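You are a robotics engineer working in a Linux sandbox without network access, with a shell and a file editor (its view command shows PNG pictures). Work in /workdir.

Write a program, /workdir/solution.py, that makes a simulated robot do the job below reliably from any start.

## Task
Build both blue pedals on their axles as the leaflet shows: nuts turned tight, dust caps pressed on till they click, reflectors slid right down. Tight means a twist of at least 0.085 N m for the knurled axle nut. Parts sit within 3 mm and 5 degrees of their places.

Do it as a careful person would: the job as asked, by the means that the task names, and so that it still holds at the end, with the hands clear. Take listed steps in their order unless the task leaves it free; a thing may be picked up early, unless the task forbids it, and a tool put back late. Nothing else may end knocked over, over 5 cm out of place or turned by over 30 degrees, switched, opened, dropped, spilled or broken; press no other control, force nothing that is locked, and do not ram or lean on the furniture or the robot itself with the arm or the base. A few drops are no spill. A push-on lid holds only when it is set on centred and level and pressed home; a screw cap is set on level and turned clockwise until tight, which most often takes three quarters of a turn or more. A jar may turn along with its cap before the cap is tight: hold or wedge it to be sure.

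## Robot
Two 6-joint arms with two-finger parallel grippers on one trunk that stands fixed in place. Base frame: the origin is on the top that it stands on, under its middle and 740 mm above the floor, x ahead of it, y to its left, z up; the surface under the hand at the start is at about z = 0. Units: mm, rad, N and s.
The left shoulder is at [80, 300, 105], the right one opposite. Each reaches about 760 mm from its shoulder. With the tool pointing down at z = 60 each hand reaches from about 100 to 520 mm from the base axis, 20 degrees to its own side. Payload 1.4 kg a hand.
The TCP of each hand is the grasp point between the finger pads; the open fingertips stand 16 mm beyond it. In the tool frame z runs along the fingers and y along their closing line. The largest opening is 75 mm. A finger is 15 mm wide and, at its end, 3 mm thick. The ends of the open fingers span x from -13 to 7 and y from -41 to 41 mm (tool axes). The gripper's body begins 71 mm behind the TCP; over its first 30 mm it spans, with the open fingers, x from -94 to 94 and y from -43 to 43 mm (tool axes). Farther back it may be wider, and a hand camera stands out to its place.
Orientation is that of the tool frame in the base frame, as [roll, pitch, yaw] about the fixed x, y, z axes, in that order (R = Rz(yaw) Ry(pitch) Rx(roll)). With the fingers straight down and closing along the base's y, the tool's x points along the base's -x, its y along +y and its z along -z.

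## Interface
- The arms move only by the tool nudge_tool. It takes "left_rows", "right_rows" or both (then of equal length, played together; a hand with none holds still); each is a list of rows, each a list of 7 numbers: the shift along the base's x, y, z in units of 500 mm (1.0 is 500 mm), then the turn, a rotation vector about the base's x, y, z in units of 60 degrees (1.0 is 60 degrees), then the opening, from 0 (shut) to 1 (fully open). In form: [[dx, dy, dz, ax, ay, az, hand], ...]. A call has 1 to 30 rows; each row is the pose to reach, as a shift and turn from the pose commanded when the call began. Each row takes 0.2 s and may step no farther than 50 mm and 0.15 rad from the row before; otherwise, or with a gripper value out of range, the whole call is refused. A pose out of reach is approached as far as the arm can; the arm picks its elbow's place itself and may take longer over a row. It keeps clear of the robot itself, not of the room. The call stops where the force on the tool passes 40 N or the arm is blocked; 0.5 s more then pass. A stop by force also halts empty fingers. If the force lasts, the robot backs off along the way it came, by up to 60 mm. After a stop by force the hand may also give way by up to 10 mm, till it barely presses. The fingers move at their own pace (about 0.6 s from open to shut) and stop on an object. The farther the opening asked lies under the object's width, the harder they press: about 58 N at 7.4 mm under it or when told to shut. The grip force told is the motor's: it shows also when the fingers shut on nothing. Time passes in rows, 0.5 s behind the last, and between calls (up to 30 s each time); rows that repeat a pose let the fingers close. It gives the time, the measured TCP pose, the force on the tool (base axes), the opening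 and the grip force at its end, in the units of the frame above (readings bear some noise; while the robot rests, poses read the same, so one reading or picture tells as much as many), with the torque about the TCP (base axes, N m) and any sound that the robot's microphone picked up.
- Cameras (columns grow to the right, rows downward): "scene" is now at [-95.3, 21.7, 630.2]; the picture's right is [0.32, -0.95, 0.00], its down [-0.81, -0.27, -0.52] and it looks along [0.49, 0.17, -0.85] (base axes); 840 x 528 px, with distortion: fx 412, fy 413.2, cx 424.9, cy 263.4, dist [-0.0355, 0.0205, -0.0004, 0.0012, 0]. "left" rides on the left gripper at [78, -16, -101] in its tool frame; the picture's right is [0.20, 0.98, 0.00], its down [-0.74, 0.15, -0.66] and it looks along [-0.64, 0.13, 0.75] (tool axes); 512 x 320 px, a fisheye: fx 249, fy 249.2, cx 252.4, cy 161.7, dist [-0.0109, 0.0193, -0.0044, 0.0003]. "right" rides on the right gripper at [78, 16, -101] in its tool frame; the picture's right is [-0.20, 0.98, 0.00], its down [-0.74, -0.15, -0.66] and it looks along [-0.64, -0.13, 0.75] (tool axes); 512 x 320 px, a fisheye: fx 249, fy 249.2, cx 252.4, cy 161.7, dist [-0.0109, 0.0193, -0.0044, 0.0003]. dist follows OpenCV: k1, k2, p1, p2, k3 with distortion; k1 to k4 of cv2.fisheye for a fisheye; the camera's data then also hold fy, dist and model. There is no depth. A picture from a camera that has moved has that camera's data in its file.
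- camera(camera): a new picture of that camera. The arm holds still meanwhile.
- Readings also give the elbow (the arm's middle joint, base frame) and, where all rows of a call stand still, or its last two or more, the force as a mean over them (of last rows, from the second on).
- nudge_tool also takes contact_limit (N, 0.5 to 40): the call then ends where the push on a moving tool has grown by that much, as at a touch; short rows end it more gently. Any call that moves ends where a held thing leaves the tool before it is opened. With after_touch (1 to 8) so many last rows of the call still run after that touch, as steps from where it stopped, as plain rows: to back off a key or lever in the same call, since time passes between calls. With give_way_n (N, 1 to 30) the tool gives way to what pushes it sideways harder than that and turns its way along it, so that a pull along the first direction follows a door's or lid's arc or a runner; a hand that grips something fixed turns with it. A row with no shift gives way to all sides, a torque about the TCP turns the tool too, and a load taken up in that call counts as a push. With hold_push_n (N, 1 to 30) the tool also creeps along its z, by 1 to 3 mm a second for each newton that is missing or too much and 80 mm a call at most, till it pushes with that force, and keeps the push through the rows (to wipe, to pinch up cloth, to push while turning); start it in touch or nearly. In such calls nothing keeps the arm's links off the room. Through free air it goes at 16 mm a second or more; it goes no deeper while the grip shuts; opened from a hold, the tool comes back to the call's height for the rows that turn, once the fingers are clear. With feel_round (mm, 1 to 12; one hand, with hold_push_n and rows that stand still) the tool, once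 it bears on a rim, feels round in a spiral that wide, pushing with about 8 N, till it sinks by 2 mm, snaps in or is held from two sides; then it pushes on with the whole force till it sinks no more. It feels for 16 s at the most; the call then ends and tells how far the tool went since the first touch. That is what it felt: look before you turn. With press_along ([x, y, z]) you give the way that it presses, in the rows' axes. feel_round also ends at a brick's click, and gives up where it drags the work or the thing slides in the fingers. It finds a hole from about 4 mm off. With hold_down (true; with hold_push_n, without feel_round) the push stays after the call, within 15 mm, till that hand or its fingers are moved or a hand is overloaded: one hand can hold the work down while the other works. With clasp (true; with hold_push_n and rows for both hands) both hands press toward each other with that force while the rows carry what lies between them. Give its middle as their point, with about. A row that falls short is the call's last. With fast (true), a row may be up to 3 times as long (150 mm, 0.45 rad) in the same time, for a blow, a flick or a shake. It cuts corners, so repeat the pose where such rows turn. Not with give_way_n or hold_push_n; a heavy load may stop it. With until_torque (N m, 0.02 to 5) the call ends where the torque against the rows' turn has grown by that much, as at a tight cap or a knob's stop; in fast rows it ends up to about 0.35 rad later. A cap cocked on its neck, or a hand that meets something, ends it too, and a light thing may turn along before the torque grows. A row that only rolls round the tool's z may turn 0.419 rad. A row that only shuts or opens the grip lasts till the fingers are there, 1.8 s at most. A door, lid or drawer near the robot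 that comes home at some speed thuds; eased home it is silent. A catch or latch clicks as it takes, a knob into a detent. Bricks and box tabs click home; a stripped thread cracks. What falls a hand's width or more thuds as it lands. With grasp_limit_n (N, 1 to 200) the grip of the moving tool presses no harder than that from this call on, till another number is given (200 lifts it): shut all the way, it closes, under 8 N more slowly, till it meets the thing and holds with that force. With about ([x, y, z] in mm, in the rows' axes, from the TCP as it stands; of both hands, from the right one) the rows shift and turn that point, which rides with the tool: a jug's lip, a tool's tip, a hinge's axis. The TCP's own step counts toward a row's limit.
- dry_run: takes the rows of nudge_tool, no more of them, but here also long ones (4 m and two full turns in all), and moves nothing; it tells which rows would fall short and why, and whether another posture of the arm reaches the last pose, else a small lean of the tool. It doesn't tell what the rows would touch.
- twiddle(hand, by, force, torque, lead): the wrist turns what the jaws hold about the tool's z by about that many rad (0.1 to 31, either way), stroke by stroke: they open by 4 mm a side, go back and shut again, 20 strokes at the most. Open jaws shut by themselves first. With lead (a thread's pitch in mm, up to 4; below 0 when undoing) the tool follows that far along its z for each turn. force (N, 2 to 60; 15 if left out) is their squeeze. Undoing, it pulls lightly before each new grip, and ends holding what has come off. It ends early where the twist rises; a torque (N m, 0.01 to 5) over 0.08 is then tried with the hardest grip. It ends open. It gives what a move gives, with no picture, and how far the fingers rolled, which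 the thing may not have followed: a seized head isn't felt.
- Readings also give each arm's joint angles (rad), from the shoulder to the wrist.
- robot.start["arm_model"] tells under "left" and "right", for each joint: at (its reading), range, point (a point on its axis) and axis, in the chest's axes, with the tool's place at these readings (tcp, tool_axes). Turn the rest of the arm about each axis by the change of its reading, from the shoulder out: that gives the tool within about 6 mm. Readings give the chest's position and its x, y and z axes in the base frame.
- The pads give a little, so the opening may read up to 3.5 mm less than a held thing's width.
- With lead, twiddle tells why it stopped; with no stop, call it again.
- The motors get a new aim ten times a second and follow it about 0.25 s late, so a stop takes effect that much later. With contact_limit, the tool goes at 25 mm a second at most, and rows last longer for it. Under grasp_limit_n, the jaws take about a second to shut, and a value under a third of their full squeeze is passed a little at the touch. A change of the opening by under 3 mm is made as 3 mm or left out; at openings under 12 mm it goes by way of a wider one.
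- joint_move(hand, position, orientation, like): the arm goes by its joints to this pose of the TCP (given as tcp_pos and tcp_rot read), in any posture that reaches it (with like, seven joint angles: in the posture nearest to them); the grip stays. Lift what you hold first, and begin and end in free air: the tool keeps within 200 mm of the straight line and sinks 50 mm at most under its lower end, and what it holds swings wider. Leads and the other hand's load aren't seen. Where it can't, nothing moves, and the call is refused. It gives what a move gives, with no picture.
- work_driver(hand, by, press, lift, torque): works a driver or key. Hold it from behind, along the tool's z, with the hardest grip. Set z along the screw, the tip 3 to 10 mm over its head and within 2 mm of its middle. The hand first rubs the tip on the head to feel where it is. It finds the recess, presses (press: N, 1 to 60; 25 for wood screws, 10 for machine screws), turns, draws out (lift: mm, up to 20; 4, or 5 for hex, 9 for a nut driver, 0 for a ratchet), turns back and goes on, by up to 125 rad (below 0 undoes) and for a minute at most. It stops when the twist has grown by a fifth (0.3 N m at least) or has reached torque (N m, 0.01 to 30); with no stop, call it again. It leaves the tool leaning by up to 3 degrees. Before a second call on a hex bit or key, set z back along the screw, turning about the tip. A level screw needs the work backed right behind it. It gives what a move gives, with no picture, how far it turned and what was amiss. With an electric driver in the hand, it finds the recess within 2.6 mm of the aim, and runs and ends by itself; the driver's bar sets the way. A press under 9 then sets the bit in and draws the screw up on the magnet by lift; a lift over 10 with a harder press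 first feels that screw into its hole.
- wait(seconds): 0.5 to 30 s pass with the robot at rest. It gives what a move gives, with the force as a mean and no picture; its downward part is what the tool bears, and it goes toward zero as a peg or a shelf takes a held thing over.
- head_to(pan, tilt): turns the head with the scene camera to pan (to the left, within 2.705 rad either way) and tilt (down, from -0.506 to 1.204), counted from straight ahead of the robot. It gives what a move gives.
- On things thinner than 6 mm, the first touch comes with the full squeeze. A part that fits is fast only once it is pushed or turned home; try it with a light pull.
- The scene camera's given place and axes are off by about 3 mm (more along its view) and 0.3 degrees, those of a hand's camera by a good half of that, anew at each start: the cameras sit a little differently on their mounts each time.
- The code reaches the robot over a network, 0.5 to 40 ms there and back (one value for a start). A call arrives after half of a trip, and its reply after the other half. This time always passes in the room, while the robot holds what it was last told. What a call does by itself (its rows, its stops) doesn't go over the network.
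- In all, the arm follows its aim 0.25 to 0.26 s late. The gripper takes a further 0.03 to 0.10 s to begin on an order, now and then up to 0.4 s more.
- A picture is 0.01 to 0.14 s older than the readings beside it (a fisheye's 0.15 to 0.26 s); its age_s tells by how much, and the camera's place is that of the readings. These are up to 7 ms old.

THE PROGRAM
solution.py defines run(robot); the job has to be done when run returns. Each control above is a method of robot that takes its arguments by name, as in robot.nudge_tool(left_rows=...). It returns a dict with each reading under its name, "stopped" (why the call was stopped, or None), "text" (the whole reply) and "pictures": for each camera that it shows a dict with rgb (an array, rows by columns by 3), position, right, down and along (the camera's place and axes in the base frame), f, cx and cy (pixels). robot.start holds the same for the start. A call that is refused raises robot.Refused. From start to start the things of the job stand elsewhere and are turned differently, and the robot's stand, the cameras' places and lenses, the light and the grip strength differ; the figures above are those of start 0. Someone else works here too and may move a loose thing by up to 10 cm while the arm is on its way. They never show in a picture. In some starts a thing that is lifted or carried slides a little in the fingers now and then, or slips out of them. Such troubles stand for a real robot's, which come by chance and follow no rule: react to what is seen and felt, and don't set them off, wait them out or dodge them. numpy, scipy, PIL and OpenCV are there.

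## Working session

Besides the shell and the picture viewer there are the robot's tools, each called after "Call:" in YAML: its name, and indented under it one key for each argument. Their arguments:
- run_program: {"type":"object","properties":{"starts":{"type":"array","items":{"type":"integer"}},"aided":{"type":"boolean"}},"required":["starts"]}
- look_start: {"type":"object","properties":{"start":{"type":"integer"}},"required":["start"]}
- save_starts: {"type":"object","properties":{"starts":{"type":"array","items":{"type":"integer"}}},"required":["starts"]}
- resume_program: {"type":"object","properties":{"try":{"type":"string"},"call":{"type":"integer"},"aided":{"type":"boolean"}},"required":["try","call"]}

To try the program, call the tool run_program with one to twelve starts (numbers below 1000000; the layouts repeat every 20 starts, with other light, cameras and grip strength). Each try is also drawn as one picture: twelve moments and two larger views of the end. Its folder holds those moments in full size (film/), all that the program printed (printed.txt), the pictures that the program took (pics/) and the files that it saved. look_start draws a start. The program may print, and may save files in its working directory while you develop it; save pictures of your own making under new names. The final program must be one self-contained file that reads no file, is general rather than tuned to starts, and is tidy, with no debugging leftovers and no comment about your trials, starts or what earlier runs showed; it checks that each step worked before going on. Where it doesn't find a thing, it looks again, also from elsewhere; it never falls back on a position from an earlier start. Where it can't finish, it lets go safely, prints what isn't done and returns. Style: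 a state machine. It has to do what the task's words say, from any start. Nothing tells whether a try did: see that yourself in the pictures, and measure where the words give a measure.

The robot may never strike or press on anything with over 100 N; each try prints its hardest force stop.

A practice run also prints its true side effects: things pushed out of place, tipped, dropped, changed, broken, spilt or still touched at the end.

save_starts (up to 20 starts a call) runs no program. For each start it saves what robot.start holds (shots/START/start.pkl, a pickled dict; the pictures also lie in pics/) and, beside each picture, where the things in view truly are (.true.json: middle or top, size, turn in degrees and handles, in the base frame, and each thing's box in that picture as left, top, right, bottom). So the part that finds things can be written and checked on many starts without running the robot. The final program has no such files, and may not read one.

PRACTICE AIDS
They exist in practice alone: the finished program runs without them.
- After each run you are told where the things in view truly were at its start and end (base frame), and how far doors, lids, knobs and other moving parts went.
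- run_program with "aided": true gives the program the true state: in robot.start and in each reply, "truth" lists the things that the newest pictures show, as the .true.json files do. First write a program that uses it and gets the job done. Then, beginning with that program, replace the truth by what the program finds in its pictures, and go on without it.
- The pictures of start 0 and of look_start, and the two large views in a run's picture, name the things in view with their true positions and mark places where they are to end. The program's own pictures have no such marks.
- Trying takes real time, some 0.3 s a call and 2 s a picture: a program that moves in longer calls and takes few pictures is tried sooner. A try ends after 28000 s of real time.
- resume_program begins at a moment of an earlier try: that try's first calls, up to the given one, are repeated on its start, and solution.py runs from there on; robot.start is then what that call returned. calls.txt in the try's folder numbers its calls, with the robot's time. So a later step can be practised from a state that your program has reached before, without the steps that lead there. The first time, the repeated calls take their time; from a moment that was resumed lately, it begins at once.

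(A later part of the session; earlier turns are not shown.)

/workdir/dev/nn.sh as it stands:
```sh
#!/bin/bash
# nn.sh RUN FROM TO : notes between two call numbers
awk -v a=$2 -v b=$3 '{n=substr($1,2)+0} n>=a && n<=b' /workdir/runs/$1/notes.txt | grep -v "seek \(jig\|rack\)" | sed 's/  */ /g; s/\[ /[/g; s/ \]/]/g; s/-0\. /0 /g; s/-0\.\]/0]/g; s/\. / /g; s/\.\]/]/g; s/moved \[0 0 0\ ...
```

```bash
cd /workdir && grep -n "== \|XX" runs/022_start144/notes.txt | sed -n '/approach nut/,/approach cap/p' | cut -c1-110 | awk -F: '{print $2}' | tr '\n' '|' | sed 's/  */ /g' | cut -c1-2500; echo; dev/nn.sh 022_start144 1310 1375 170 | grep -v "seek cap"
```

```text
#1050 == approach nut right cost 2.6 lean 18 30 -45 from [424.7 -95.9 0. ]|#1056 == grasp |#1061 == bring |#1063 == align |#1074 == insert |#1076 == press_home |#1081 == release |#1083 == check |#1084 == tighten nut right cost 0.0 lean 18 12 -108 from [383. -6.8 125.4]|#1193 == approach nut left cost 2.7 lean 12 -90 -120 from [313.4 7.8 0. ]|#1205 == grasp |#1210 == bring |#1212 == align |#1248 == insert |#1249 == press_home |#1254 == release |#1256 == check |#1257 == tighten nut left cost 0.0 lean 12 -57 -177 from [382.9 133.6 125.7]|#1341 XX Trouble('the fingers have not got the nut')|#1341 == recover |#1343 == survey |#1347 == tighten nut left cost 0.0 lean 12 -57 -177 from [383.2 133.7 122.1]|#1371 XX Trouble('the fingers have not got the nut')|#1371 == recover |#1373 == survey |#1377 == search |#1379 == tighten nut left cost 0.0 lean 12 -57 -177 from [383. 133.2 122.5]|#1437 XX Trouble('the fingers have not got the nut')|#1437 == recover |#1439 == survey |#1443 == search |#1445 == tighten nut left cost 0.0 lean 12 -57 -177 from [383. 133.4 121.2]|#1468 XX Trouble('the fingers have not got the nut')|#1468 == recover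 |#1470 == survey |#1474 == search |#1476 == tighten nut left cost 0.0 lean 12 -57 -177 from [382.9 133.3 120.9]|#1508 XX Trouble('the fingers have not got the nut')|#1508 == recover |#1510 == survey |#1514 == search |#1516 == tighten nut left cost 0.0 lean 12 -57 -177 from [382.9 133.4 119.8]|#1535 XX Trouble('the fingers have not got the nut')|#1535 == recover |#1537 == survey |#1541 == search |#1543 == tighten nut left cost 0.0 lean 12 -57 -177 from [382.9 133.5 119.9]|#1562 XX Trouble('the fingers have not got the nut')|#1562 == recover |#1564 == survey |#1568 == search |#1570 == tighten nut left cost 0.0 lean 12 -57 -177 from [382.9 133.4 119.8]|#1589 XX Trouble('the fingers have not got the nut')|#1589 == recover |#1591 == survey |#1595 == search |#1597 == tighten nut left cost 0.0 lean 12 -57 -177 from [382.9 133.5 119.8]|#1616 XX Trouble('the fingers have not got the nut')|#1616 == recover |#1618 == survey |#1622 == search |#1624 == tighten nut left cost 0.0 lean 12 -57 -177 from [382.8 133.4 119.9]|#1650 == approach cap right cost 1.3 lean 18 15 -45 from [ 400.3 -178.1 0. ]|

#1312 open [0.05, -0.09, 0.19] grip 24.0 17.6
#1316 open [0.04, -0.09, 0.06] grip 24.0 17.8
#1320 open [0.01, -0.08, 0.2] grip 21.7 17.8
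#1322 seek nut seen 0.67/0.67 at [383.2 133.6 122.4] moved [0 0 -0.1] [0 0 0] true-est [1.8 -3.6 1.1] z [124.0, 135.0] tilt 0 est 0.0
#1325 open [0.03, -0.09, 0.21] grip 24.3 17.6
#1329 open [0.01, -0.13, 0.19] grip 24.1 17.8
#1333 open [-0.01, -0.1, 0.15] grip 21.3 18.1
#1337 open [0.02, -0.07, 0.15] grip 23.0 17.6
#1339 seek nut seen 0.71/0.72 at [383.2 133.6 121.6] moved [0 0 -0.3] [0 0 0] true-est [1.8 -3.6 1.9] z [123.0, 134.0] tilt 0 est 0.0
#1341 XX Trouble('the fingers have not got the nut')
#1341 == recover 
#1341 open [0.1, 0.03, 0.14] grip 24.0 26.2
#1343 == survey 
#1347 == tighten nut left cost 0.0 lean 12 -57 -177 from [383.2 133.7 122.1]
#1349 short [-4.6 -10.2 10.9 -10.4 -6.1 21.3] [0 0 0 0 0 0]
#1350 seek nut seen 0.56/0.62 at [383.2 133.7 122.2] moved [0 0 0.2] [0 0 0] true-est [1.8 -3.7 1.3] z [123.0, 134.0] tilt 0 est 0.0
#1359 glide to z 141.3 miss [1.3 0.3 -5.8] F [5.2, -2.1, 2.7] w 27.3
#1368 open [0.02, -0.1, 0.17] grip 21.9 17.6
#1371 XX Trouble('the fingers have not got the nut')
#1371 == recover 
#1371 open [0.01, -0.07, -0.05] grip 23.1 25.6
#1373 == survey 
#1374 short [1.1 -5.2 -27.2 0.2 12.4 5.7] [-1 -1 1 0 1 1]
```

```bash
cd /workdir; ls; wc -l src/*; cat /tmp/jd.txt | tail -20; ls snaps | tail -30; ps aux | grep python | head
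```

```text
data
dev
pics
runs
shots
snaps
solution.py
src
start0
v
  191 src/a_base.py
  195 src/b_picture.py
   81 src/c_shapes.py
  361 src/d_world.py
  107 src/e_find.py
   48 src/f_room.py
  274 src/g_hand.py
  185 src/h_plan.py
  451 src/i_job.py
 1893 total
020_start109.j
020_start109.pkl
020_start110.j
020_start110.pkl
020_start111.j
020_start111.pkl
021_start112.j
021_start112.pkl
021_start113.j
021_start113.pkl
021_start114.j
021_start114.pkl
021_start115.j
021_start115.pkl
021_start116.j
021_start116.pkl
021_start117.j
021_start117.pkl
021_start118.j
021_start118.pkl
021_start119.j
021_start119.pkl
021_start122.j
021_start122.pkl
021_start123.j
021_start123.pkl
021_start126.j
021_start126.pkl
021_start131.j
021_start131.pkl
agent    10241  0.0  0.0   3528  2408 ?        S    15:49   0:00 xargs -P2 -n1 timeout 560 python3 dev/jdump.py
agent    10244  0.0  0.0   7696  3272 ?        S    15:49   0:00 timeout 560 python3 dev/jdump.py 022_start140
agent    10246  0.0  0.0   7696  3224 ?        S    15:49   0:00 timeout 560 python3 dev/jdump.py 022_start141
agent    10311  0.0  0.0   4320  2688 ?        S    15:50   0:00 grep python
```

```bash
cd /workdir; cat src/i_job.py
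```

```text
# ---------------------------------------------------------------- the job

# In the leaflet's order; kind: heights of its foot where it meets its seat, is let go, and belongs
STEPS = {"red": (AXLE_TOP, 62, COLLAR), "body": (AXLE_TOP, 37, 37), "green": (AXLE_TOP, 114, 112.7),
         "nut": (AXLE_TOP, 125.8, 120), "cap": (131, 116.5, 115), "reflector": (101, 74, 49)}
STOCK = {"body": 2, "jig": 1, "rack": 1, "cap": 2, "nut": 2, "red": 2, "green": 2, "reflector": 4}
OUTLOOKS = ((-25, 290, 210, 15, -25), (-45, 340, 200, 15, 35), (-55, 300, 205, 12, -40))
FURTHER_OUTLOOKS = ((10, 280, 200, 15, 0), (0, 400, 190, 25, 0), (-35, 420, 190, 25, 0))
AIMS = (0.0, 0.0, 1.6, -1.6)
PITCH = 1.0
SHORT_STROKE = np.radians(50)
TIGHT = 0.085
PATIENCE = 24


class Job:
    """The state machine: each state is a method that returns the next one."""

    def __init__(self, robot):
        self.robot, self.world = robot, World(robot.start)
        self.hands = [Hand(robot, self.world, side) for side in SIDES]
        self.hand, self.move = self.hands[0], None
        self.steps, self.seats = list(STEPS), {}
        self.calibrated = False
        self.tries = self.setbacks = 0

    def run(self):
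        state = self.unfold
        while state and self.setbacks < PATIENCE + 8:
            try:
                state = state()
            except (Trouble, self.robot.Refused, np.linalg.LinAlgError) as trouble:
                print("%s: %s" % (state.__name__, trouble))
                self.setbacks += 1
                state = self.recover
        print("Not done: " + ", ".join(self.steps) if self.steps else "Both pedals are built.")

    # ---- helpers

    def loose(self, kind):
        seated = [seat.part for seat in self.seats.get(kind, [])]
        return [thing for thing in self.world.known(kind) if thing not in seated]

    def missing(self):
        """The kinds that the present step lacks."""
        return [kind for kind in list(BOARDS) + self.steps[:1] if len(self.world.known(kind)) < STOCK[kind]]

    def seats_for(self, kind):
        if kind not in self.seats:
            carriers, spacing = self.world.known("jig"), AXLE_SPACING
            if kind == "reflector":
                carriers, spacing = [seat.part for seat in self.seats["body"]], SLOT_SPACING
            self.seats[kind] = [Seat(self.world, kind, carrier, upright(x, 0), STEPS[kind])
                                for carrier in carriers for x in (-spacing, spacing)]
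        return self.seats[kind]

    def work_with(self, hand):
        for other in self.hands:
            if other is not hand:
                self.hand = other
                other.park()
        self.hand = hand

    def head_picture(self, pan):
        self.robot.head_to(pan=pan, tilt=1.0)
        self.robot.wait(seconds=0.5)
        return self.world.picture("scene", self.robot.camera(camera="scene")["pictures"]["scene"])

    def take_stock(self, picture):
        """Find what is not yet known; the rack is taken as full until a hand sees otherwise."""
        world = self.world
        for kind, count in STOCK.items():
            while len(world.known(kind)) < count and find(world, picture, thing := Thing(kind)):
                for part, places in RACK_PLACES.items() if kind == "rack" else ():
                    for x, z in places:
                        world.put(Thing(part), upright(x, 0, z), [0.4, 0.4, 0.02, 1e-3, 1e-3, 0.02], thing)

    def gripping(self, rise):
        """Pose of the tool on or above the thing to be fetched."""
        move = self.move
        return shifted(footing(self.world, move.thing) @ grip_pose(move.thing.kind, move.first, move.lean), UP * rise)

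    def holding(self, height):
        """Pose of the tool that puts the held thing's foot at a height of its seat."""
        tool, seat = inverse(self.hand.own), self.move.seat
        spin = self.move.last + np.pi / 2 - np.arctan2(tool[1, 1], tool[0, 1])
        if seat.kind in OBLONG:
            spin = np.round(spin / np.pi) * np.pi
        aim = AIMS[self.tries % len(AIMS)] * (height > seat.entry - 8)
        return seat.pose(height) @ upright(*carry(upright(0, 0, 0, self.move.last), (aim, 0, 0)), spin) @ tool

    def height(self):
        return self.world.pose(self.move.thing)[2, 3]

    def strike_out(self, thing):
        self.world.drop(thing)
        for seat in self.seats.get(thing.kind, []):
            if seat.part is thing:
                seat.part = None

    def miss(self, thing, complaint):
        """Note that a thing was not got; strike it out when it is missed twice."""
        place = self.world.pose(thing)[:2, 3]
        self.world.misses.append((thing.kind, place))
        if self.world.refuted(thing.kind, place):
            self.strike_out(thing)
        raise Trouble(complaint)

    def sees(self, thing, spread):
        return self.world.seek(self.hand.look(thing), thing, spread)

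    def confirm(self, thing, spread):
        """See a thing in its seat, or strike it out."""
        if not self.sees(thing, spread):
            self.strike_out(thing)
            raise Trouble("the " + thing.kind + " is not seen in its seat")

    def assume(self, thing, seat, height):
        """Take a thing to sit in a seat at a height."""
        pose = seat.pose(height)
        yaw = wrapped(yaw_of(self.world.pose(thing)) - yaw_of(pose), np.pi) * (thing.carrier in SIDES)
        base = inverse(self.world.pose(seat.carrier)) @ pose @ upright(0, 0, 0, yaw)
        self.world.put(thing, base, [0.3, 0.3, 1.0, 0.005, 0.005, 0.03], seat.carrier)

    # ---- getting to know the room

    def unfold(self):
        for self.hand in self.hands:
            self.hand.get_in_step(self.hand.outlook(0, 330, 165, 12))
            self.hand.follow([self.hand.outlook(0, 290, 215, 18), self.hand.outlook(20, 270, 215, 18)])
        return self.survey

    def survey(self):
        """Look over the table from the head; what is not seen in its place is sought elsewhere."""
        world = self.world
        for self.hand in self.hands:
            self.hand.park()
        picture = self.head_picture(0.0)
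        world.observe(picture, world.things)
        unseen = [(thing, world.pose(thing)) for thing in world.things
                  if thing.carrier is None and world.in_sight(picture, thing)
                  and not world.seek(picture, thing, on_table(3, 0.05))]
        for thing, _ in unseen:
            world.drop(thing)
        world.clutter = clutter_heights(world, picture)
        for thing, pose in unseen:
            if not find(world, picture, thing):
                world.put(thing, pose, on_table(1, 0.01))
        self.take_stock(picture)
        world.clutter = clutter_heights(world, picture)
        return self.search if self.missing() else self.choose

    def search(self):
        """Look again for what is missing: into its seats, and from other places."""
        for kind in set(self.missing()) & set(self.seats):
            for seat in self.seats[kind] + rack_seats(self.world, kind):
                if self.missing() and seat.vacant() and (view := best_view(self.hands, seat)):
                    self.look_into(seat, *view)
        for pan in (0.5, -0.5):
            if self.missing():
                self.take_stock(self.head_picture(pan))
        for hand, outlook in product(self.hands, OUTLOOKS + FURTHER_OUTLOOKS):
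            if self.missing():
                self.work_with(hand)
                hand.travel(hand.outlook(*outlook))
                self.take_stock(hand.look())
            if self.missing() and outlook is OUTLOOKS[-1]:
                self.take_stock(self.head_picture(0.5 if hand.side == "left" else -0.5))
        if self.missing():
            self.world.misses.clear()
            self.setbacks += 4
            raise Trouble("can't find the " + self.missing()[0])
        return self.choose

    def look_into(self, seat, hand, view):
        self.work_with(hand)
        hand.travel(hand.joints(view, self.world.joints_for(hand.side, view)), 50)
        picture, thing = hand.look(), Thing(seat.kind)
        for height in np.arange(seat.home, seat.entry + 5, 6):
            self.assume(thing, seat, height)
            if self.world.seek(picture, thing, [0.7, 0.7, 2.5, 0.03, 0.03, 0.05], least=0.5) and seat.fits(thing):
                return
        self.world.drop(thing)

    def calibrate(self):
        """Learn each arm's errors from views of the known things."""
        for hand, outlook in product(self.hands, OUTLOOKS):
            self.work_with(hand)
            hand.travel(hand.outlook(*outlook))
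            hand.look()
        self.calibrated = True
        return self.choose

    # ---- one part

    def choose(self):
        """Decide what the leaflet asks for next."""
        if not self.steps or self.setbacks >= PATIENCE:
            return self.finish
        if not self.calibrated:
            return self.calibrate
        kind = self.steps[0]
        seats = self.seats_for(kind)
        for seat in seats:
            if seat.part is None and (kind != "cap" or seat.fastened):
                seat.part = next((thing for thing in self.loose(kind) if seat.holds(thing)), None)
            if seat.part and not seat.fastened:
                self.move = Transfer(0, seat.part, seat, *best_turning(self.hands, seat))
                return self.tighten
        empty = [seat for seat in seats if seat.part is None]
        if not empty:
            self.steps.pop(0)
            return self.choose
        things = self.loose(kind)
        if not things:
            return self.survey
        for thing, seat in product(things, empty):
            if seat.blocked_by(thing):
                things, empty = [thing], [seat]
        self.move = next_transfer(self.hands, things, empty)
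        if np.isinf(self.move.cost):
            self.setbacks += 1
            self.move = stopover(self.hands, self.move.thing, self.move.seat)
        return self.approach

    def approach(self):
        """Bring the open fingers just above the thing."""
        hand, thing = self.move.hand, self.move.thing
        tips, width = GRIPS[thing.kind]
        self.work_with(hand)
        hand.travel(hand.joints(self.gripping(thing.shape.height - tips + 25),
                                self.world.joints_for(hand.side, self.gripping(0))), width + FINGER_ROOM)
        if self.sees(thing, on_table(3, 0.1)):
            hand.settle(self.gripping(thing.shape.height - tips + 6), 0.7)
            if self.sees(thing, on_table(2, 0.05)):
                return self.grasp
        self.miss(thing, "the " + thing.kind + " is not where it was")

    def grasp(self):
        """Lower the fingers round the thing, shut them and lift it."""
        hand, thing = self.hand, self.move.thing
        for push in (0, 1, 4):
            hand.glide(self.gripping(-push))
            short = hand.pose[2, 3] - self.gripping(0)[2, 3]
            if short < 1.5 + push / 2:
                break
        else:
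            self.miss(thing, "the fingers met something")
        if short < -2.5:
            hand.glide(self.gripping(-1))
        hand.shut(200)
        if not hand.grips(thing):
            self.miss(thing, "the fingers have not got the " + thing.kind)
        hand.take(thing)
        hand.rise(20)
        hand.watch()
        self.tries = 0
        return self.bring

    def bring(self):
        hand, seat = self.hand, self.move.seat
        hand.travel(hand.joints(self.holding(seat.entry + 15), self.world.joints_for(hand.side, self.holding(seat.entry))))
        if seat.carrier in self.world.known("body"):
            self.world.loosen(seat.carrier, [0.1, 0.1, 0, 0, 0, 0.02])
        hand.watch()
        return self.align

    def align(self):
        """Hold the thing just over its seat, till the camera sees it in line."""
        hand, entry = self.hand, self.move.seat.entry
        for _ in range(4):
            foot = hand.own[:3, 3]
            hand.settle(self.holding(entry + 4), 0.4, foot)
            hand.watch()
            miss = self.world.pose(hand.held)[:3, 3] - (self.holding(entry + 4) @ hand.own)[:3, 3]
            if np.linalg.norm(miss[:2]) < 0.55:
                break
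        return self.insert

    def insert(self):
        """Slide the thing down in stages, pushing a little harder where it catches."""
        hand, seat = self.hand, self.move.seat
        pressed = seat.kind in ("body", "nut", "cap") and seat.carrier is not None
        low = seat.low if pressed else seat.low + hand.overhang
        first, hand.sounds = max(seat.entry - 7, low), []
        for height in np.linspace(first, low, int(np.ceil((first - low) / 22)) + 1):
            for push in (0, 6) if height == first else (0, 6, 16, 30):
                hand.glide(self.holding(height - push), 3)
                if self.height() < height + 3:
                    break
            else:
                if seat.carrier is not None:
                    raise Trouble("the " + seat.kind + " catches at a height of %.0f mm" % self.height())
        if push and not pressed:
            hand.relax()
        return self.press_home if pressed else self.release

    def press_home(self):
        """Press the thing onto its stop; a cap, till it clicks."""
        hand, seat = self.hand, self.move.seat
        for force in range(6, 43, 4) if seat.kind == "cap" else (4, 8):
            clicked = hand.heard_click
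            hand.press(self.holding(self.height()), force)
            if clicked or np.linalg.norm(seat.place_of(hand.held)[:2]) > 3 + force / 8:
                break
        hand.relax()
        if seat.kind == "cap":
            seat.fastened = hand.heard_click
            if not seat.fastened:
                raise Trouble("the cap has not clicked")
        else:
            hand.watch()
            if self.height() > seat.low + 1.3:
                raise Trouble("the " + seat.kind + " is not down")
        return self.release

    def release(self):
        hand, thing, seat = self.hand, self.move.thing, self.move.seat
        tips, width = GRIPS[thing.kind]
        rest = self.height() if self.height() > seat.low + 4 else seat.low if thing.kind == "nut" else seat.home
        rise = max(seat.entry + 13, rest + thing.shape.height + 20) - self.height() - tips
        self.assume(thing, seat, rest)
        hand.held = None
        hand.open(width + FINGER_ROOM)
        hand.rise(rise)
        self.tries = 0
        return self.check

    def check(self):
        """See where the thing has come to rest."""
        thing, seat = self.move.thing, self.move.seat
        self.confirm(thing, [0.7, 0.7, 2.5 + (seat.low - seat.home) / 4, 0.03, 0.03, 0.05])
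        if thing.kind == "reflector" and self.height() > seat.home + 1.5 and self.tries < 3:
            self.tries += 1
            return self.tamp
        return self.choose

    def tamp(self):
        """Slide a reflector right down with the shut fingertips."""
        hand, (_, thing, seat, _, lean, _, heading) = self.hand, self.move
        tips, width = GRIPS[thing.kind]

        def tool(height):
            return seat.pose(height + thing.shape.height - tips) @ grip_pose(thing.kind, heading, lean)

        hand.open(0)
        hand.settle(tool(self.height() + 5), 0.7)
        for push in (5, 14, 26, 42)[:self.tries + 1]:
            hand.glide(tool(seat.home - push), 3)
        self.assume(thing, seat, seat.home)
        hand.rise(22)
        hand.open(width + FINGER_ROOM)
        return self.check

    # ---- the nut

    def tighten(self):
        """Run the nut down stroke by stroke, till it has twice withstood more than the asked twist."""
        _, nut, seat, hand, lean, first, last = self.move
        world, width, middle = self.world, GRIPS["nut"][1] + 10, min(first, last + SHORT_STROKE)

        def tool(heading, rise=0.0):
            return seat.pose(self.height() + rise) @ grip_pose("nut", heading, lean)

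        def swing(begin, end, sink=0.0):
            shares = np.linspace(0, 1, int(abs(end - begin) / 0.09) + 2)[1:]
            return hand.through([tool(begin + (end - begin) * share, -sink * share) for share in shares])

        def stroke(begin, force=None, sink=0.0):
            """Go back to a heading and turn from there; tells the twist at the end."""
            swing(last, begin)
            if force:
                hand.shut(force)
                if not hand.grips(nut):
                    self.miss(nut, "the fingers have not got the nut")
            twist = swing(begin, last, sink)[hand.side + "_ft_torque"][2]
            if force:
                hand.open(width)
            return twist

        self.work_with(hand)
        hand.travel(hand.joints(tool(last, 22), world.joints_for(hand.side, tool(last))), width)
        self.confirm(nut, [0.3, 0.3, 2, 0, 0, 0])
        hand.settle(tool(last, 13), 0.7)
        hand.glide(tool(last))
        idle, start = np.mean([stroke(middle) for _ in range(3)]), self.height()
        turned, seen_at, firm, sink = 0.0, 0.0, 0, 0.0
        while turned < (start - seat.home) / PITCH + 4:
            if turned > seen_at + 0.6:
                world.loosen(nut, [0, 0, 0.4, 0, 0, 0])
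                self.sees(nut, [0.3, 0.3, 2, 0, 0, 0])
                seen_at, sink = turned, 6.0 * (self.height() > max(start - PITCH / 2, seat.home + 2))
            near = self.height() < seat.home + 1.2
            begin = middle if firm or self.height() < seat.home + 0.2 else first
            force = np.clip(40 + 10 * (turned - (start - seat.home) / PITCH), 40, 60) if near else 25
            firm = firm + 1 if stroke(begin, force, sink) - idle > TIGHT + 0.02 else 0
            if firm >= 2 and near:
                seat.fastened = True
                hand.rise(20)
                return self.choose
            turns = (begin - last) / (2 * np.pi)
            turned += turns
            if self.height() > seat.home + turns * PITCH and not firm:
                nut.base = shifted(nut.base, -UP * turns * PITCH)
        self.setbacks += 2
        raise Trouble("the nut does not get tight")

    # ---- when something goes wrong, and the end

    def recover(self):
        """Get the hand free; then try the seat again, or look where things are now."""
        hand = self.hand
        if hand.held and not hand.grips(hand.held):
            self.strike_out(hand.held)
            hand.held = None
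        if not hand.held:
            hand.bumps.append(hand.pose)
            pinching = hand.arm.grip > 5 and hand.arm.width > 3
            hand.open(min(hand.arm.width + FINGER_ROOM, 75) if pinching else hand.arm.opening)
        elif np.linalg.norm(self.move.seat.place_of(hand.held)[:2]) < 3 and not hand.comes_loose():
            return self.release
        hand.rise(10)
        if not hand.in_step:
            hand.get_in_step(hand.leading(hand.lifted(hand.q, 10)))
        if not hand.held:
            return self.survey if self.setbacks < PATIENCE else self.finish
        self.tries += 1
        return self.bring if self.tries < len(AIMS) and self.setbacks < PATIENCE else self.set_down

    def set_down(self):
        """Take the held thing to a free spot, where it can be gripped anew."""
        move, room = self.move, Room(self.world)
        for spot in spots(self.world, move.thing, yaw_of(move.seat.pose(0))):
            costs = stances(self.hand, room, spot.kind, spot.pose(spot.entry), (15, max(spot.low - spot.entry, -60) + 4), move.lean)
            costs[(np.abs(wrapped(HEADINGS - move.last, np.pi)) > 1e-6) & (spot.kind in OBLONG)] = np.inf
            if np.isfinite(costs.min()):
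                self.move, self.tries = move._replace(seat=spot, last=HEADINGS[costs.argmin()]), 0
                break
        return self.bring

    def finish(self):
        """Take both hands clear."""
        for self.hand in self.hands:
            self.hand.park()
        return None


def run(robot):
    Job(robot).run()
```

```bash
cd /workdir; cat src/g_hand.py src/h_plan.py
```

```text
# ---------------------------------------------------------------- moving a hand

class Trouble(Exception):
    """A step did not go as planned."""


class Hand:
    """Moves one arm to true poses, making up for the friction and play of its soft joints."""

    DOWNWARD = np.array([1, 1, 1, -1, 1, 1])

    def __init__(self, robot, world, side):
        self.robot, self.world, self.side, self.arm = robot, world, side, world.arms[side]
        self.extra_lead = np.array([-Arm.BACKLASH, Arm.BACKLASH])
        self.in_step = False
        self.held = None
        self.sounds, self.bumps = [], []

    @property
    def pose(self):
        return self.world.pose(self.side)

    @property
    def q(self):
        return self.world.angles(self.side)

    @property
    def own(self):
        """Pose of the held thing in the tool's axes."""
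        return inverse(self.pose) @ self.world.pose(self.held)

    @property
    def pads(self):
        """The middle of the pads in the held thing's axes: y along their closing line, z along the thing."""
        tool = inverse(self.own)
        return upright(*carry(tool, (2, 0, 12)), np.arctan2(-tool[0, 1], tool[1, 1]))

    @property
    def overhang(self):
        """How much lower on the held thing the fingertips are than planned."""
        return max(0.0, GRIPS[self.held.kind][0] - carry(inverse(self.own), (7, 0, 16))[2])

    @property
    def heard_click(self):
        return any("snap" in sound or "click" in sound for sound in self.sounds)

    def grips(self, thing):
        """Whether the fingers are as far apart as a thing is wide."""
        return -3.8 < self.arm.width - GRIPS[thing.kind][1] < 2

    def joints(self, pose, seed=None):
        q = self.world.joints_for(self.side, pose, self.q if seed is None else seed)
        if self.arm.room(q) < 0.005:
            raise Trouble("a pose is out of reach")
        return q

    def outlook(self, outward, reach, height, lean, roll=0):
        """Joint angles for a place about the arm's foot; degrees count away from the other arm."""
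        heading, roll = np.radians([outward, roll]) * (1 if self.side == "left" else -1)
        place = carry(upright(*self.arm.foot[:2], 0, heading), (reach, 0, height))
        return self.arm.joints_for(frame(place, tool_axes(heading, np.radians(lean), roll)))

    def points(self, width=None):
        """Points of the gripper and of what it holds, in the tool's axes."""
        points = gripper_points(self.side, self.arm.width if width is None else width)
        if self.held:
            edges = np.vstack([solid.edges[::3, :3] for solid in self.held.shape.solids])
            points = np.vstack([points, carry(self.own, edges)])
        return points

    # ---- commands

    def leading(self, q, ways=0.0):
        """The command that draws each joint to q from one side, or lets it rest there."""
        low, high = self.extra_lead
        command = q - Arm.SAG + (high + low) / 2 + ways * (self.arm.friction(q) + (high - low) / 2)
        return np.clip(command, self.arm.limits[:, 0] + 0.003, self.arm.limits[:, 1] - 0.003)

    def learn(self, goal, ways):
        """Lead further next time where a sliding joint fell short."""
        miss = difference(self.arm.pose(goal), self.arm.pose(self.q))
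        if np.linalg.norm(miss[:3]) > 22 or np.linalg.norm(miss[3:]) > 0.1:
            self.in_step = False
            raise Trouble("something holds the arm back")
        short = np.clip(goal - self.q, -0.008, 0.008) * np.abs(ways)
        self.extra_lead[np.int32(ways > 0), range(6)] += short / 5
        self.extra_lead = np.clip(self.extra_lead, -0.018, 0.018)

    def send(self, commands, opening=None, **options):
        """Play joint commands as rows."""
        arm, steps, last = self.arm, [], self.arm.command
        arm.opening = arm.opening if opening is None else opening
        for command in commands:
            step = difference(arm.pose(command), arm.pose(last))
            count = int(max(np.linalg.norm(step[:3]) / 32, np.linalg.norm(step[3:]) / 0.11,
                            np.abs(command - last).max() / 0.13)) + 1
            steps += list(np.linspace(last, command, count + 1)[1:])
            last = command
        for first in range(0, len(steps), 30):
            part = steps[first:first + 30]
            rows = arm.rows(part, [arm.opening] * len(part))
            reply = self.robot.nudge_tool(**{self.side + "_rows": rows}, **options)
            self.world.read(self.side, reply, part)
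            self.sounds.append(str(reply.get("heard")))
            if reply["stopped"] or "out of reach" in reply["text"]:
                arm.command, self.in_step = self.leading(arm.q), False
                raise Trouble(reply["stopped"] or "the arm fell short")
            arm.command = part[-1]
        return reply

    def get_in_step(self, q):
        """Give the arm an absolute command, so that the rows count from a known one."""
        told = self.arm.pose(q)
        reply = self.robot.joint_move(hand=self.side, position=told[:3, 3].tolist(),
                                      orientation=Rotation.from_matrix(told[:3, :3]).as_euler("xyz").tolist(),
                                      like=np.insert(q, 2, 0.0).tolist())
        self.world.read(self.side, reply)
        self.arm.command, self.in_step = q, True

    def meets_robot(self, q):
        """Whether the robot would stop short of these joint angles, to keep clear of its own body."""
        above = self.lifted(q, 80) - np.eye(6)[2] * 0.2
        rows = self.arm.rows([above, self.leading(q, 1.5 * self.DOWNWARD)], [45, 45])
        return "body" in self.robot.dry_run(**{self.side + "_rows": rows})["text"]

    def follow(self, path, opening=None, rest=3):
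        """Draw the joints along a path; tells the reply and the way that each joint went last."""
        place, ways, commands = self.q, np.zeros(6), []
        for index, q in enumerate(path):
            ahead = path[min(index + 2, len(path) - 1)] - place
            wanted = np.sign(np.where(np.abs(q - place) > 0.002, q - place, ahead * (np.abs(ahead) > 0.002)))
            ways = np.where(wanted != 0, wanted, ways)
            if not commands:
                commands.append(self.leading(place, 0.85 * ways))
            place = np.where(ways != 0, q, place)
            commands.append(self.leading(place, ways))
        return self.send(commands + commands[-1:] * rest, opening), ways

    # ---- moves

    def through(self, poses):
        """Move the tool through poses that lie close together."""
        path = [self.q]
        for pose in poses:
            path.append(self.joints(pose, path[-1]))
        return self.follow(path[1:])[0]

    def glide(self, goal, pace=4.0):
        """Move the tool straight to a pose."""
        first = self.pose
        step = difference(goal, first)
        count = int(max(np.linalg.norm(step[:3]), 150 * np.linalg.norm(step[3:])) / pace) + 1
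        return self.through([between(first, goal, share) for share in np.linspace(0, 1, count + 1)[1:]])

    def lifted(self, q, rise):
        """Joint angles with the tool higher up: straight above if the arm can, else by its shoulder."""
        tool = self.world.tool_at(self.side, q)
        higher = self.world.joints_for(self.side, shifted(tool, UP * rise), q)
        if self.arm.room(higher) > min(0.05, self.arm.room(q) - 0.01):
            return higher
        return q - np.eye(6)[1] * rise / max(np.linalg.norm((tool[:3, 3] - self.arm.foot)[:2]), 200)

    def rise(self, least=0.0):
        """Draw the tool and what it holds up out of whatever is round them."""
        gap = Room(self.world).gaps(carry(self.pose, self.points()))[2]
        rises = np.linspace(0, max(least, 8 - gap), int(max(least, 8 - gap) / 6) + 2)[1:]
        if rises[-1] > 0:
            self.follow([self.lifted(self.q, rise) for rise in rises])

    def comes_loose(self):
        """Pull lightly; tells whether the held thing follows."""
        self.relax()
        before = self.pose[2, 3]
        self.follow([self.lifted(self.q, rise) for rise in (5, 10, 15, 20)])
        if self.pose[2, 3] > before + 7:
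            return True
        self.relax()
        return False

    def route(self, goal, opening):
        """Corners of a way over everything between, and over where a pedal body might have been put."""
        room, start = Room(self.world), self.q
        points = np.vstack([self.points(), self.points(opening)])

        def placed(q):
            return carry(self.world.tool_at(self.side, q), points)

        firsts, lasts = ([self.lifted(q, max(0, height - placed(q)[:, 2].min())) for height in range(90, 280, 15)]
                         for q in (start, goal))
        pairs = sorted(product(range(len(firsts)), repeat=2), key=lambda pair: (max(pair), -min(pair)))
        shares = np.linspace(0, 1, int(np.abs(goal - start).max() / 0.03) + 2)
        for margin, (first, last) in product((16, 6), ((firsts[i], lasts[j]) for i, j in pairs)):
            ends = [min(room.clearance(placed(q)), margin) for q in (start, goal)]
            needed = np.interp(shares, (0, 0.15, 0.85, 1), (ends[0], margin, margin, ends[1]))
            if all(room.clearance(placed(first + (last - first) * share)) >= least
                   for share, least in zip(shares, needed)):
                return [start, first, last, goal]
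        raise Trouble("no free way")

    def travel(self, goal, opening=None):
        """Go to joint angles through free air."""
        corners = self.route(goal, opening)
        legs = [(one, other) for one, other in zip(corners, corners[1:]) if np.abs(other - one).max() > 1e-3]
        path = [q for one, other in legs for q in np.linspace(one, other, int(np.abs(other - one).max() / 0.07) + 2)[1:]]
        ways = self.follow(path or [goal], opening)[1]
        if legs:
            self.learn(goal, ways * (np.abs(goal - legs[-1][0]) > 0.03))

    def park(self):
        parked = self.outlook(20, 270, 215, 18)
        if np.abs(parked - self.q).max() > 0.08:
            self.travel(parked)

    def settle(self, goal, within, point=(0, 0, 10), tries=8):
        """Come down to a pose, each joint from its side, till a point of the tool is where it should be."""
        q, ways = self.joints(goal), self.DOWNWARD
        for attempt in range(tries):
            back, end = q - 0.012 * ways, self.leading(q, ways)
            self.send([self.leading(back, -ways)] * 2 + list(np.linspace(self.leading(back, ways), end, 4)) + [end] * 3)
            self.learn(q, ways)
            miss = carry(self.pose, point) - carry(goal, point)
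            if np.linalg.norm(miss * (1, 1, 0.4)) < within * (1 + attempt / tries):
                break

    def press(self, goal, force):
        """Push the held thing straight down where it stands, by bending each joint as that force would."""
        q = self.joints(goal)
        levers = self.arm.jacobian(q, carry(self.arm.pose(q), self.own[:3, 3]))[2] / 1000
        command = self.leading(q, self.DOWNWARD * [0, 1, 1, 1, 0, 0]) - force * levers / Arm.STIFFNESS
        return self.send(list(np.linspace(self.arm.command, command, 4)[1:]) + [command] * 3)

    def relax(self):
        """Stop pushing."""
        self.send(list(np.linspace(self.arm.command, self.leading(self.q), 6)[1:]) + [self.leading(self.q)])
        self.send([self.leading(self.q)] * 2)

    def shut(self, force):
        self.send([self.leading(self.q)] * 7, 0, grasp_limit_n=force)

    def open(self, width):
        self.send([self.leading(self.q)] * 4, width)

    def take(self, thing):
        """From now on a thing rides between the pads, square to them."""
        picture = self.look(thing)
        own = inverse(self.pose) @ self.world.pose(thing)
        axes = turn(np.cross(own[:3, 2], unit(own[:3, 2] * (1, 0, 1)))) @ own[:3, :3]
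        if thing.kind == "reflector":
            axes = turn(np.cross(axes[:, 0], (0, np.sign(axes[1, 0]), 0))) @ axes
        pinched = UP * (GRIPS[thing.kind][0] + 3)
        base = frame(carry(own, pinched) * (1, 0, 1) - axes @ pinched, axes)
        self.held = self.world.put(thing, base, [0, 0, 0, 0, 0, 0.02], self.side)
        self.world.loosen(thing, [0.6, 0.15, 0.3, 0.003, 0.01 if thing.kind == "body" else 0.004, 0.003], self.pads)
        self.world.observe(picture, [thing])

    # ---- looking

    def look(self, without=None):
        """Take a picture, and take in what it shows of the known things."""
        picture = self.world.picture(self.side, self.robot.camera(camera=self.side)["pictures"][self.side])
        things = [thing for thing in self.world.things if thing is not without]
        self.world.observe(picture, things + self.world.fingers[self.side])
        return picture

    def watch(self):
        """Look, and see whether the held thing has slid."""
        if not self.grips(self.held):
            raise Trouble("the " + self.held.kind + " has slipped out")
        picture = self.look(self.held)
        for shift, pitch in ((1.5, 0.06), (4.0, 0.2)) if self.held.kind in OBLONG else ((1.5, 0.01),):
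            if self.world.seek(picture, self.held, [shift, 0.1, shift + 2.5, 0.003, pitch, 0.02], self.pads, 0.13, False):
                break


# ---------------------------------------------------------------- choosing a hand and a grip

FINGER_ROOM = 14.0
LEANS = np.radians([12, 18, 24, 30, 36])
HEADINGS = np.radians(np.arange(-180, 180, 15))

Transfer = namedtuple("Transfer", "cost thing seat hand lean first last")


def level(pose):
    return upright(*pose[:3, 3], yaw_of(pose))


class Seat:
    """A place for one part, with the heights of its foot where it enters, is let go and comes to rest."""

    def __init__(self, world, kind, carrier, base, heights):
        self.world, self.kind, self.carrier, self.base = world, kind, carrier, base
        self.entry, self.low, self.home = heights
        self.part, self.fastened = None, kind not in ("nut", "cap")

    def pose(self, height):
        pose = level(self.world.pose(self.carrier) @ self.base)
        pose[2, 3] = height
        return pose

    def place_of(self, thing):
        """Where the foot of a thing is: across the seat, and its height."""
        return carry(inverse(self.pose(0)), self.world.pose(thing)[:3, 3])

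    def blocked_by(self, thing):
        return thing.carrier not in SIDES and np.linalg.norm(self.place_of(thing)[:2]) < 8

    def vacant(self):
        return not any(self.blocked_by(thing) for thing in self.world.known(self.kind))

    def fits(self, thing):
        """Whether a thing is somewhere on its way into the seat."""
        place = self.place_of(thing)
        return np.linalg.norm(place[:2]) < 2.5 and self.home - 4 < place[2] < self.entry + 4

    def holds(self, thing):
        """Whether a thing rests in the seat; a nut may still be at the start of its thread."""
        pose = inverse(self.pose(0)) @ self.world.pose(thing)
        top = {"nut": self.low + 1.3, "green": self.home + 2.8}.get(self.kind, self.home + 2)
        square = self.kind not in OBLONG or abs(wrapped(yaw_of(pose), np.pi)) < 0.12
        return self.fits(thing) and pose[2, 3] < top and pose[2, 2] > 0.995 and square


def rack_seats(world, kind):
    return [Seat(world, kind, rack, upright(x, 0), (24, z, z))
            for rack in world.known("rack") for x, z in RACK_PLACES.get(kind, [])]


def spots(world, thing, yaw):
    """Where a thing can be set down: a reflector in the rack, the rest on the table where both arms reach."""
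    if thing.kind == "reflector":
        return [seat for seat in rack_seats(world, thing.kind) if seat.vacant()]
    room, size = Room(world, [thing]), np.abs(thing.shape.corners[:, :2]).max()
    places = [(x, y) for x, y in lattice((130, 340, 8), (-150, 150, 11), (0, 0, 1))[:, :2]
              if room.gaps(circle(x, y, 0, size + 5)[:, :3])[4] > -17 and room.gaps(np.array([[x, y, 0]]))[5] > -27]
    places.sort(key=lambda place: np.hypot(place[0] - 220, place[1]))
    heights = (8, max(0, 1 - GRIPS[thing.kind][0]), 0)
    return [Seat(world, thing.kind, None, upright(x, y, 0, yaw), heights) for x, y in places[:12]]


def footing(world, thing):
    """The level pose of a thing, raised as far as it takes to keep the fingertips off what it stands on."""
    return shifted(level(world.pose(thing)), UP * max(0.0, 2 - GRIPS[thing.kind][0]) * (thing.carrier is None))


def grip_pose(kind, heading, lean):
    """The tool, leaning toward heading, on a thing that stands at the origin."""
    axes = tool_axes(heading, lean)
    tip = carry(upright(0, 0, 0, heading), (4.8 * lean - 5, 0, GRIPS[kind][0]))
    return frame(tip - axes @ (7, 0, 16), axes)


def stance_cost(hand, room, poses, width, target=None):
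    """How awkward it is for a hand to take these poses, one after the other, and to see a target from them."""
    points, q, cost = gripper_points(hand.side, width), None, 0.0
    for pose in poses:
        q = hand.world.joints_for(hand.side, pose, q)
        spare, placed = hand.arm.room(q), carry(pose, points)
        clearance = room.clearance(placed) if spare > 0.06 else 0
        from_robot = min(np.linalg.norm(placed[:, :2] - post, axis=1).min() for post in (hand.arm.foot[:2], (0, 0)))
        if clearance <= 0 or from_robot < 50 or from_robot < 110 and hand.meets_robot(q):
            return np.inf
        reach, doubt = np.linalg.norm((pose[:3, 3] - hand.arm.foot)[:2]), 0
        if target is not None:
            sight = np.linspace(target, (pose @ hand.world.mounts[hand.side])[:3, 3], 40)[3:]
            likeness = [difference(pose, bump) / ([30] * 3 + [0.3] * 3) for bump in hand.bumps]
            doubt = (room.gaps(sight)[1] < 0) + sum(np.exp(-like @ like) for like in likeness)
        cost = max(cost, 0.06 / spare + 1.5 / clearance + 0.5 * q[5] ** 2 + max(0, reach - 450) / 120
                   + max(0, 1 - from_robot / 110) + 3 * doubt)
    return cost


def outward(hand, pose):
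    """Heading from the arm's foot to a pose, counted from that pose's own axes."""
    return np.arctan2(*(pose[:3, 3] - hand.arm.foot)[1::-1]) - yaw_of(pose)


def stances(hand, room, kind, pose, rises, lean, target=None):
    """Cost of each heading, counted from the thing's own axes, for gripping it at a pose and above."""
    costs = np.full(len(HEADINGS), np.inf)
    for index, heading in enumerate(HEADINGS):
        across_faces = abs(wrapped(heading - np.pi / 2, np.pi)) < 1e-6
        if abs(wrapped(heading - outward(hand, pose))) < 1.75 and (kind != "reflector" or across_faces):
            tool = level(pose) @ grip_pose(kind, heading, lean)
            costs[index] = stance_cost(hand, room, [shifted(tool, UP * rise) for rise in rises],
                                       GRIPS[kind][1] + FINGER_ROOM, target)
    return costs


def transfers(hands, things, seats):
    """The easiest transfer of each thing to each seat."""
    world, kind = hands[0].world, things[0].kind
    rooms, empty = {thing: Room(world, [thing]) for thing in things}, Room(world, things)
    hover = SHAPES[kind].height - GRIPS[kind][0] + 25
    turned = (np.abs(wrapped(HEADINGS[:, None] - HEADINGS, np.pi)) > 1e-6) & (kind in OBLONG)
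    best = {pair: Transfer(np.inf, *pair, None, 0, 0, 0) for pair in product(things, seats)}
    for hand, lean in product(hands, LEANS):
        ends = {seat: stances(hand, empty, kind, seat.pose(seat.entry), (15, max(seat.low - seat.entry, -60)), lean)
                for seat in seats}
        for thing in things:
            top = carry(world.pose(thing), UP * thing.shape.height)
            starts = stances(hand, rooms[thing], kind, footing(world, thing), (0, hover), lean, top)
            for seat in seats:
                costs = np.where(turned, np.inf, starts[:, None] + ends[seat]) + 2 * lean
                first, last = np.unravel_index(costs.argmin(), costs.shape)
                if costs.min() < best[thing, seat].cost:
                    best[thing, seat] = Transfer(costs.min(), thing, seat, hand, lean, HEADINGS[first], HEADINGS[last])
    return best


def next_transfer(hands, things, seats):
    """The easiest transfer in the easiest way of sharing the things out among the seats."""
    best = transfers(hands, things, seats)
    costs = np.array([[min(best[thing, seat].cost, 100) for seat in seats] for thing in things])
    return min((best[things[row], seats[column]] for row, column in zip(*linear_sum_assignment(costs))),
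               key=lambda transfer: transfer.cost)


def stopover(hands, thing, seat):
    """A transfer to a spot from which a thing may be easier to bring to its seat."""
    for spot in spots(seat.world, thing, yaw_of(seat.pose(0))):
        transfer = transfers(hands, [thing], [spot])[thing, spot]
        if np.isfinite(transfer.cost):
            return transfer
    raise Trouble("no hand can take the " + thing.kind)


def best_view(hands, seat):
    """A hand, and a pose for it from which its camera sees into a seat."""
    room, views = Room(seat.world), []
    pose = seat.pose(seat.entry + SHAPES[seat.kind].height - GRIPS[seat.kind][0] + 15)
    for hand, lean in product(hands, LEANS):
        costs = stances(hand, room, seat.kind, pose, (0,), lean)
        views.append((costs.min(), hand, pose @ grip_pose(seat.kind, HEADINGS[costs.argmin()], lean)))
    cost, hand, tool = min(views, key=lambda view: view[0])
    return (hand, tool) if np.isfinite(cost) else None


def best_turning(hands, seat):
    """Hand, lean and headings for the longest easy clockwise stroke on the nut of a seat."""
    room, pose, best = Room(seat.world, [seat.part]), seat.pose(seat.home), (0.0,)
    for hand, lean in product(hands, LEANS):
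        sides = []
        for step in np.radians([5, -5]):
            heading = outward(hand, pose)
            for _ in range(12):
                tool = pose @ grip_pose("nut", heading + step, lean)
                if stance_cost(hand, room, [tool, shifted(tool, UP * 22)], GRIPS["nut"][1] + FINGER_ROOM) > 2.6:
                    break
                heading += step
            sides.append(heading)
        merit = sides[0] - sides[1] - 1.5 * lean + 1
        if sides[0] - sides[1] > 0.5 and merit > best[0]:
            best = merit, hand, lean, *sides
    if not best[0]:
        raise Trouble("no hand can turn the nut")
    return best[1:]
```

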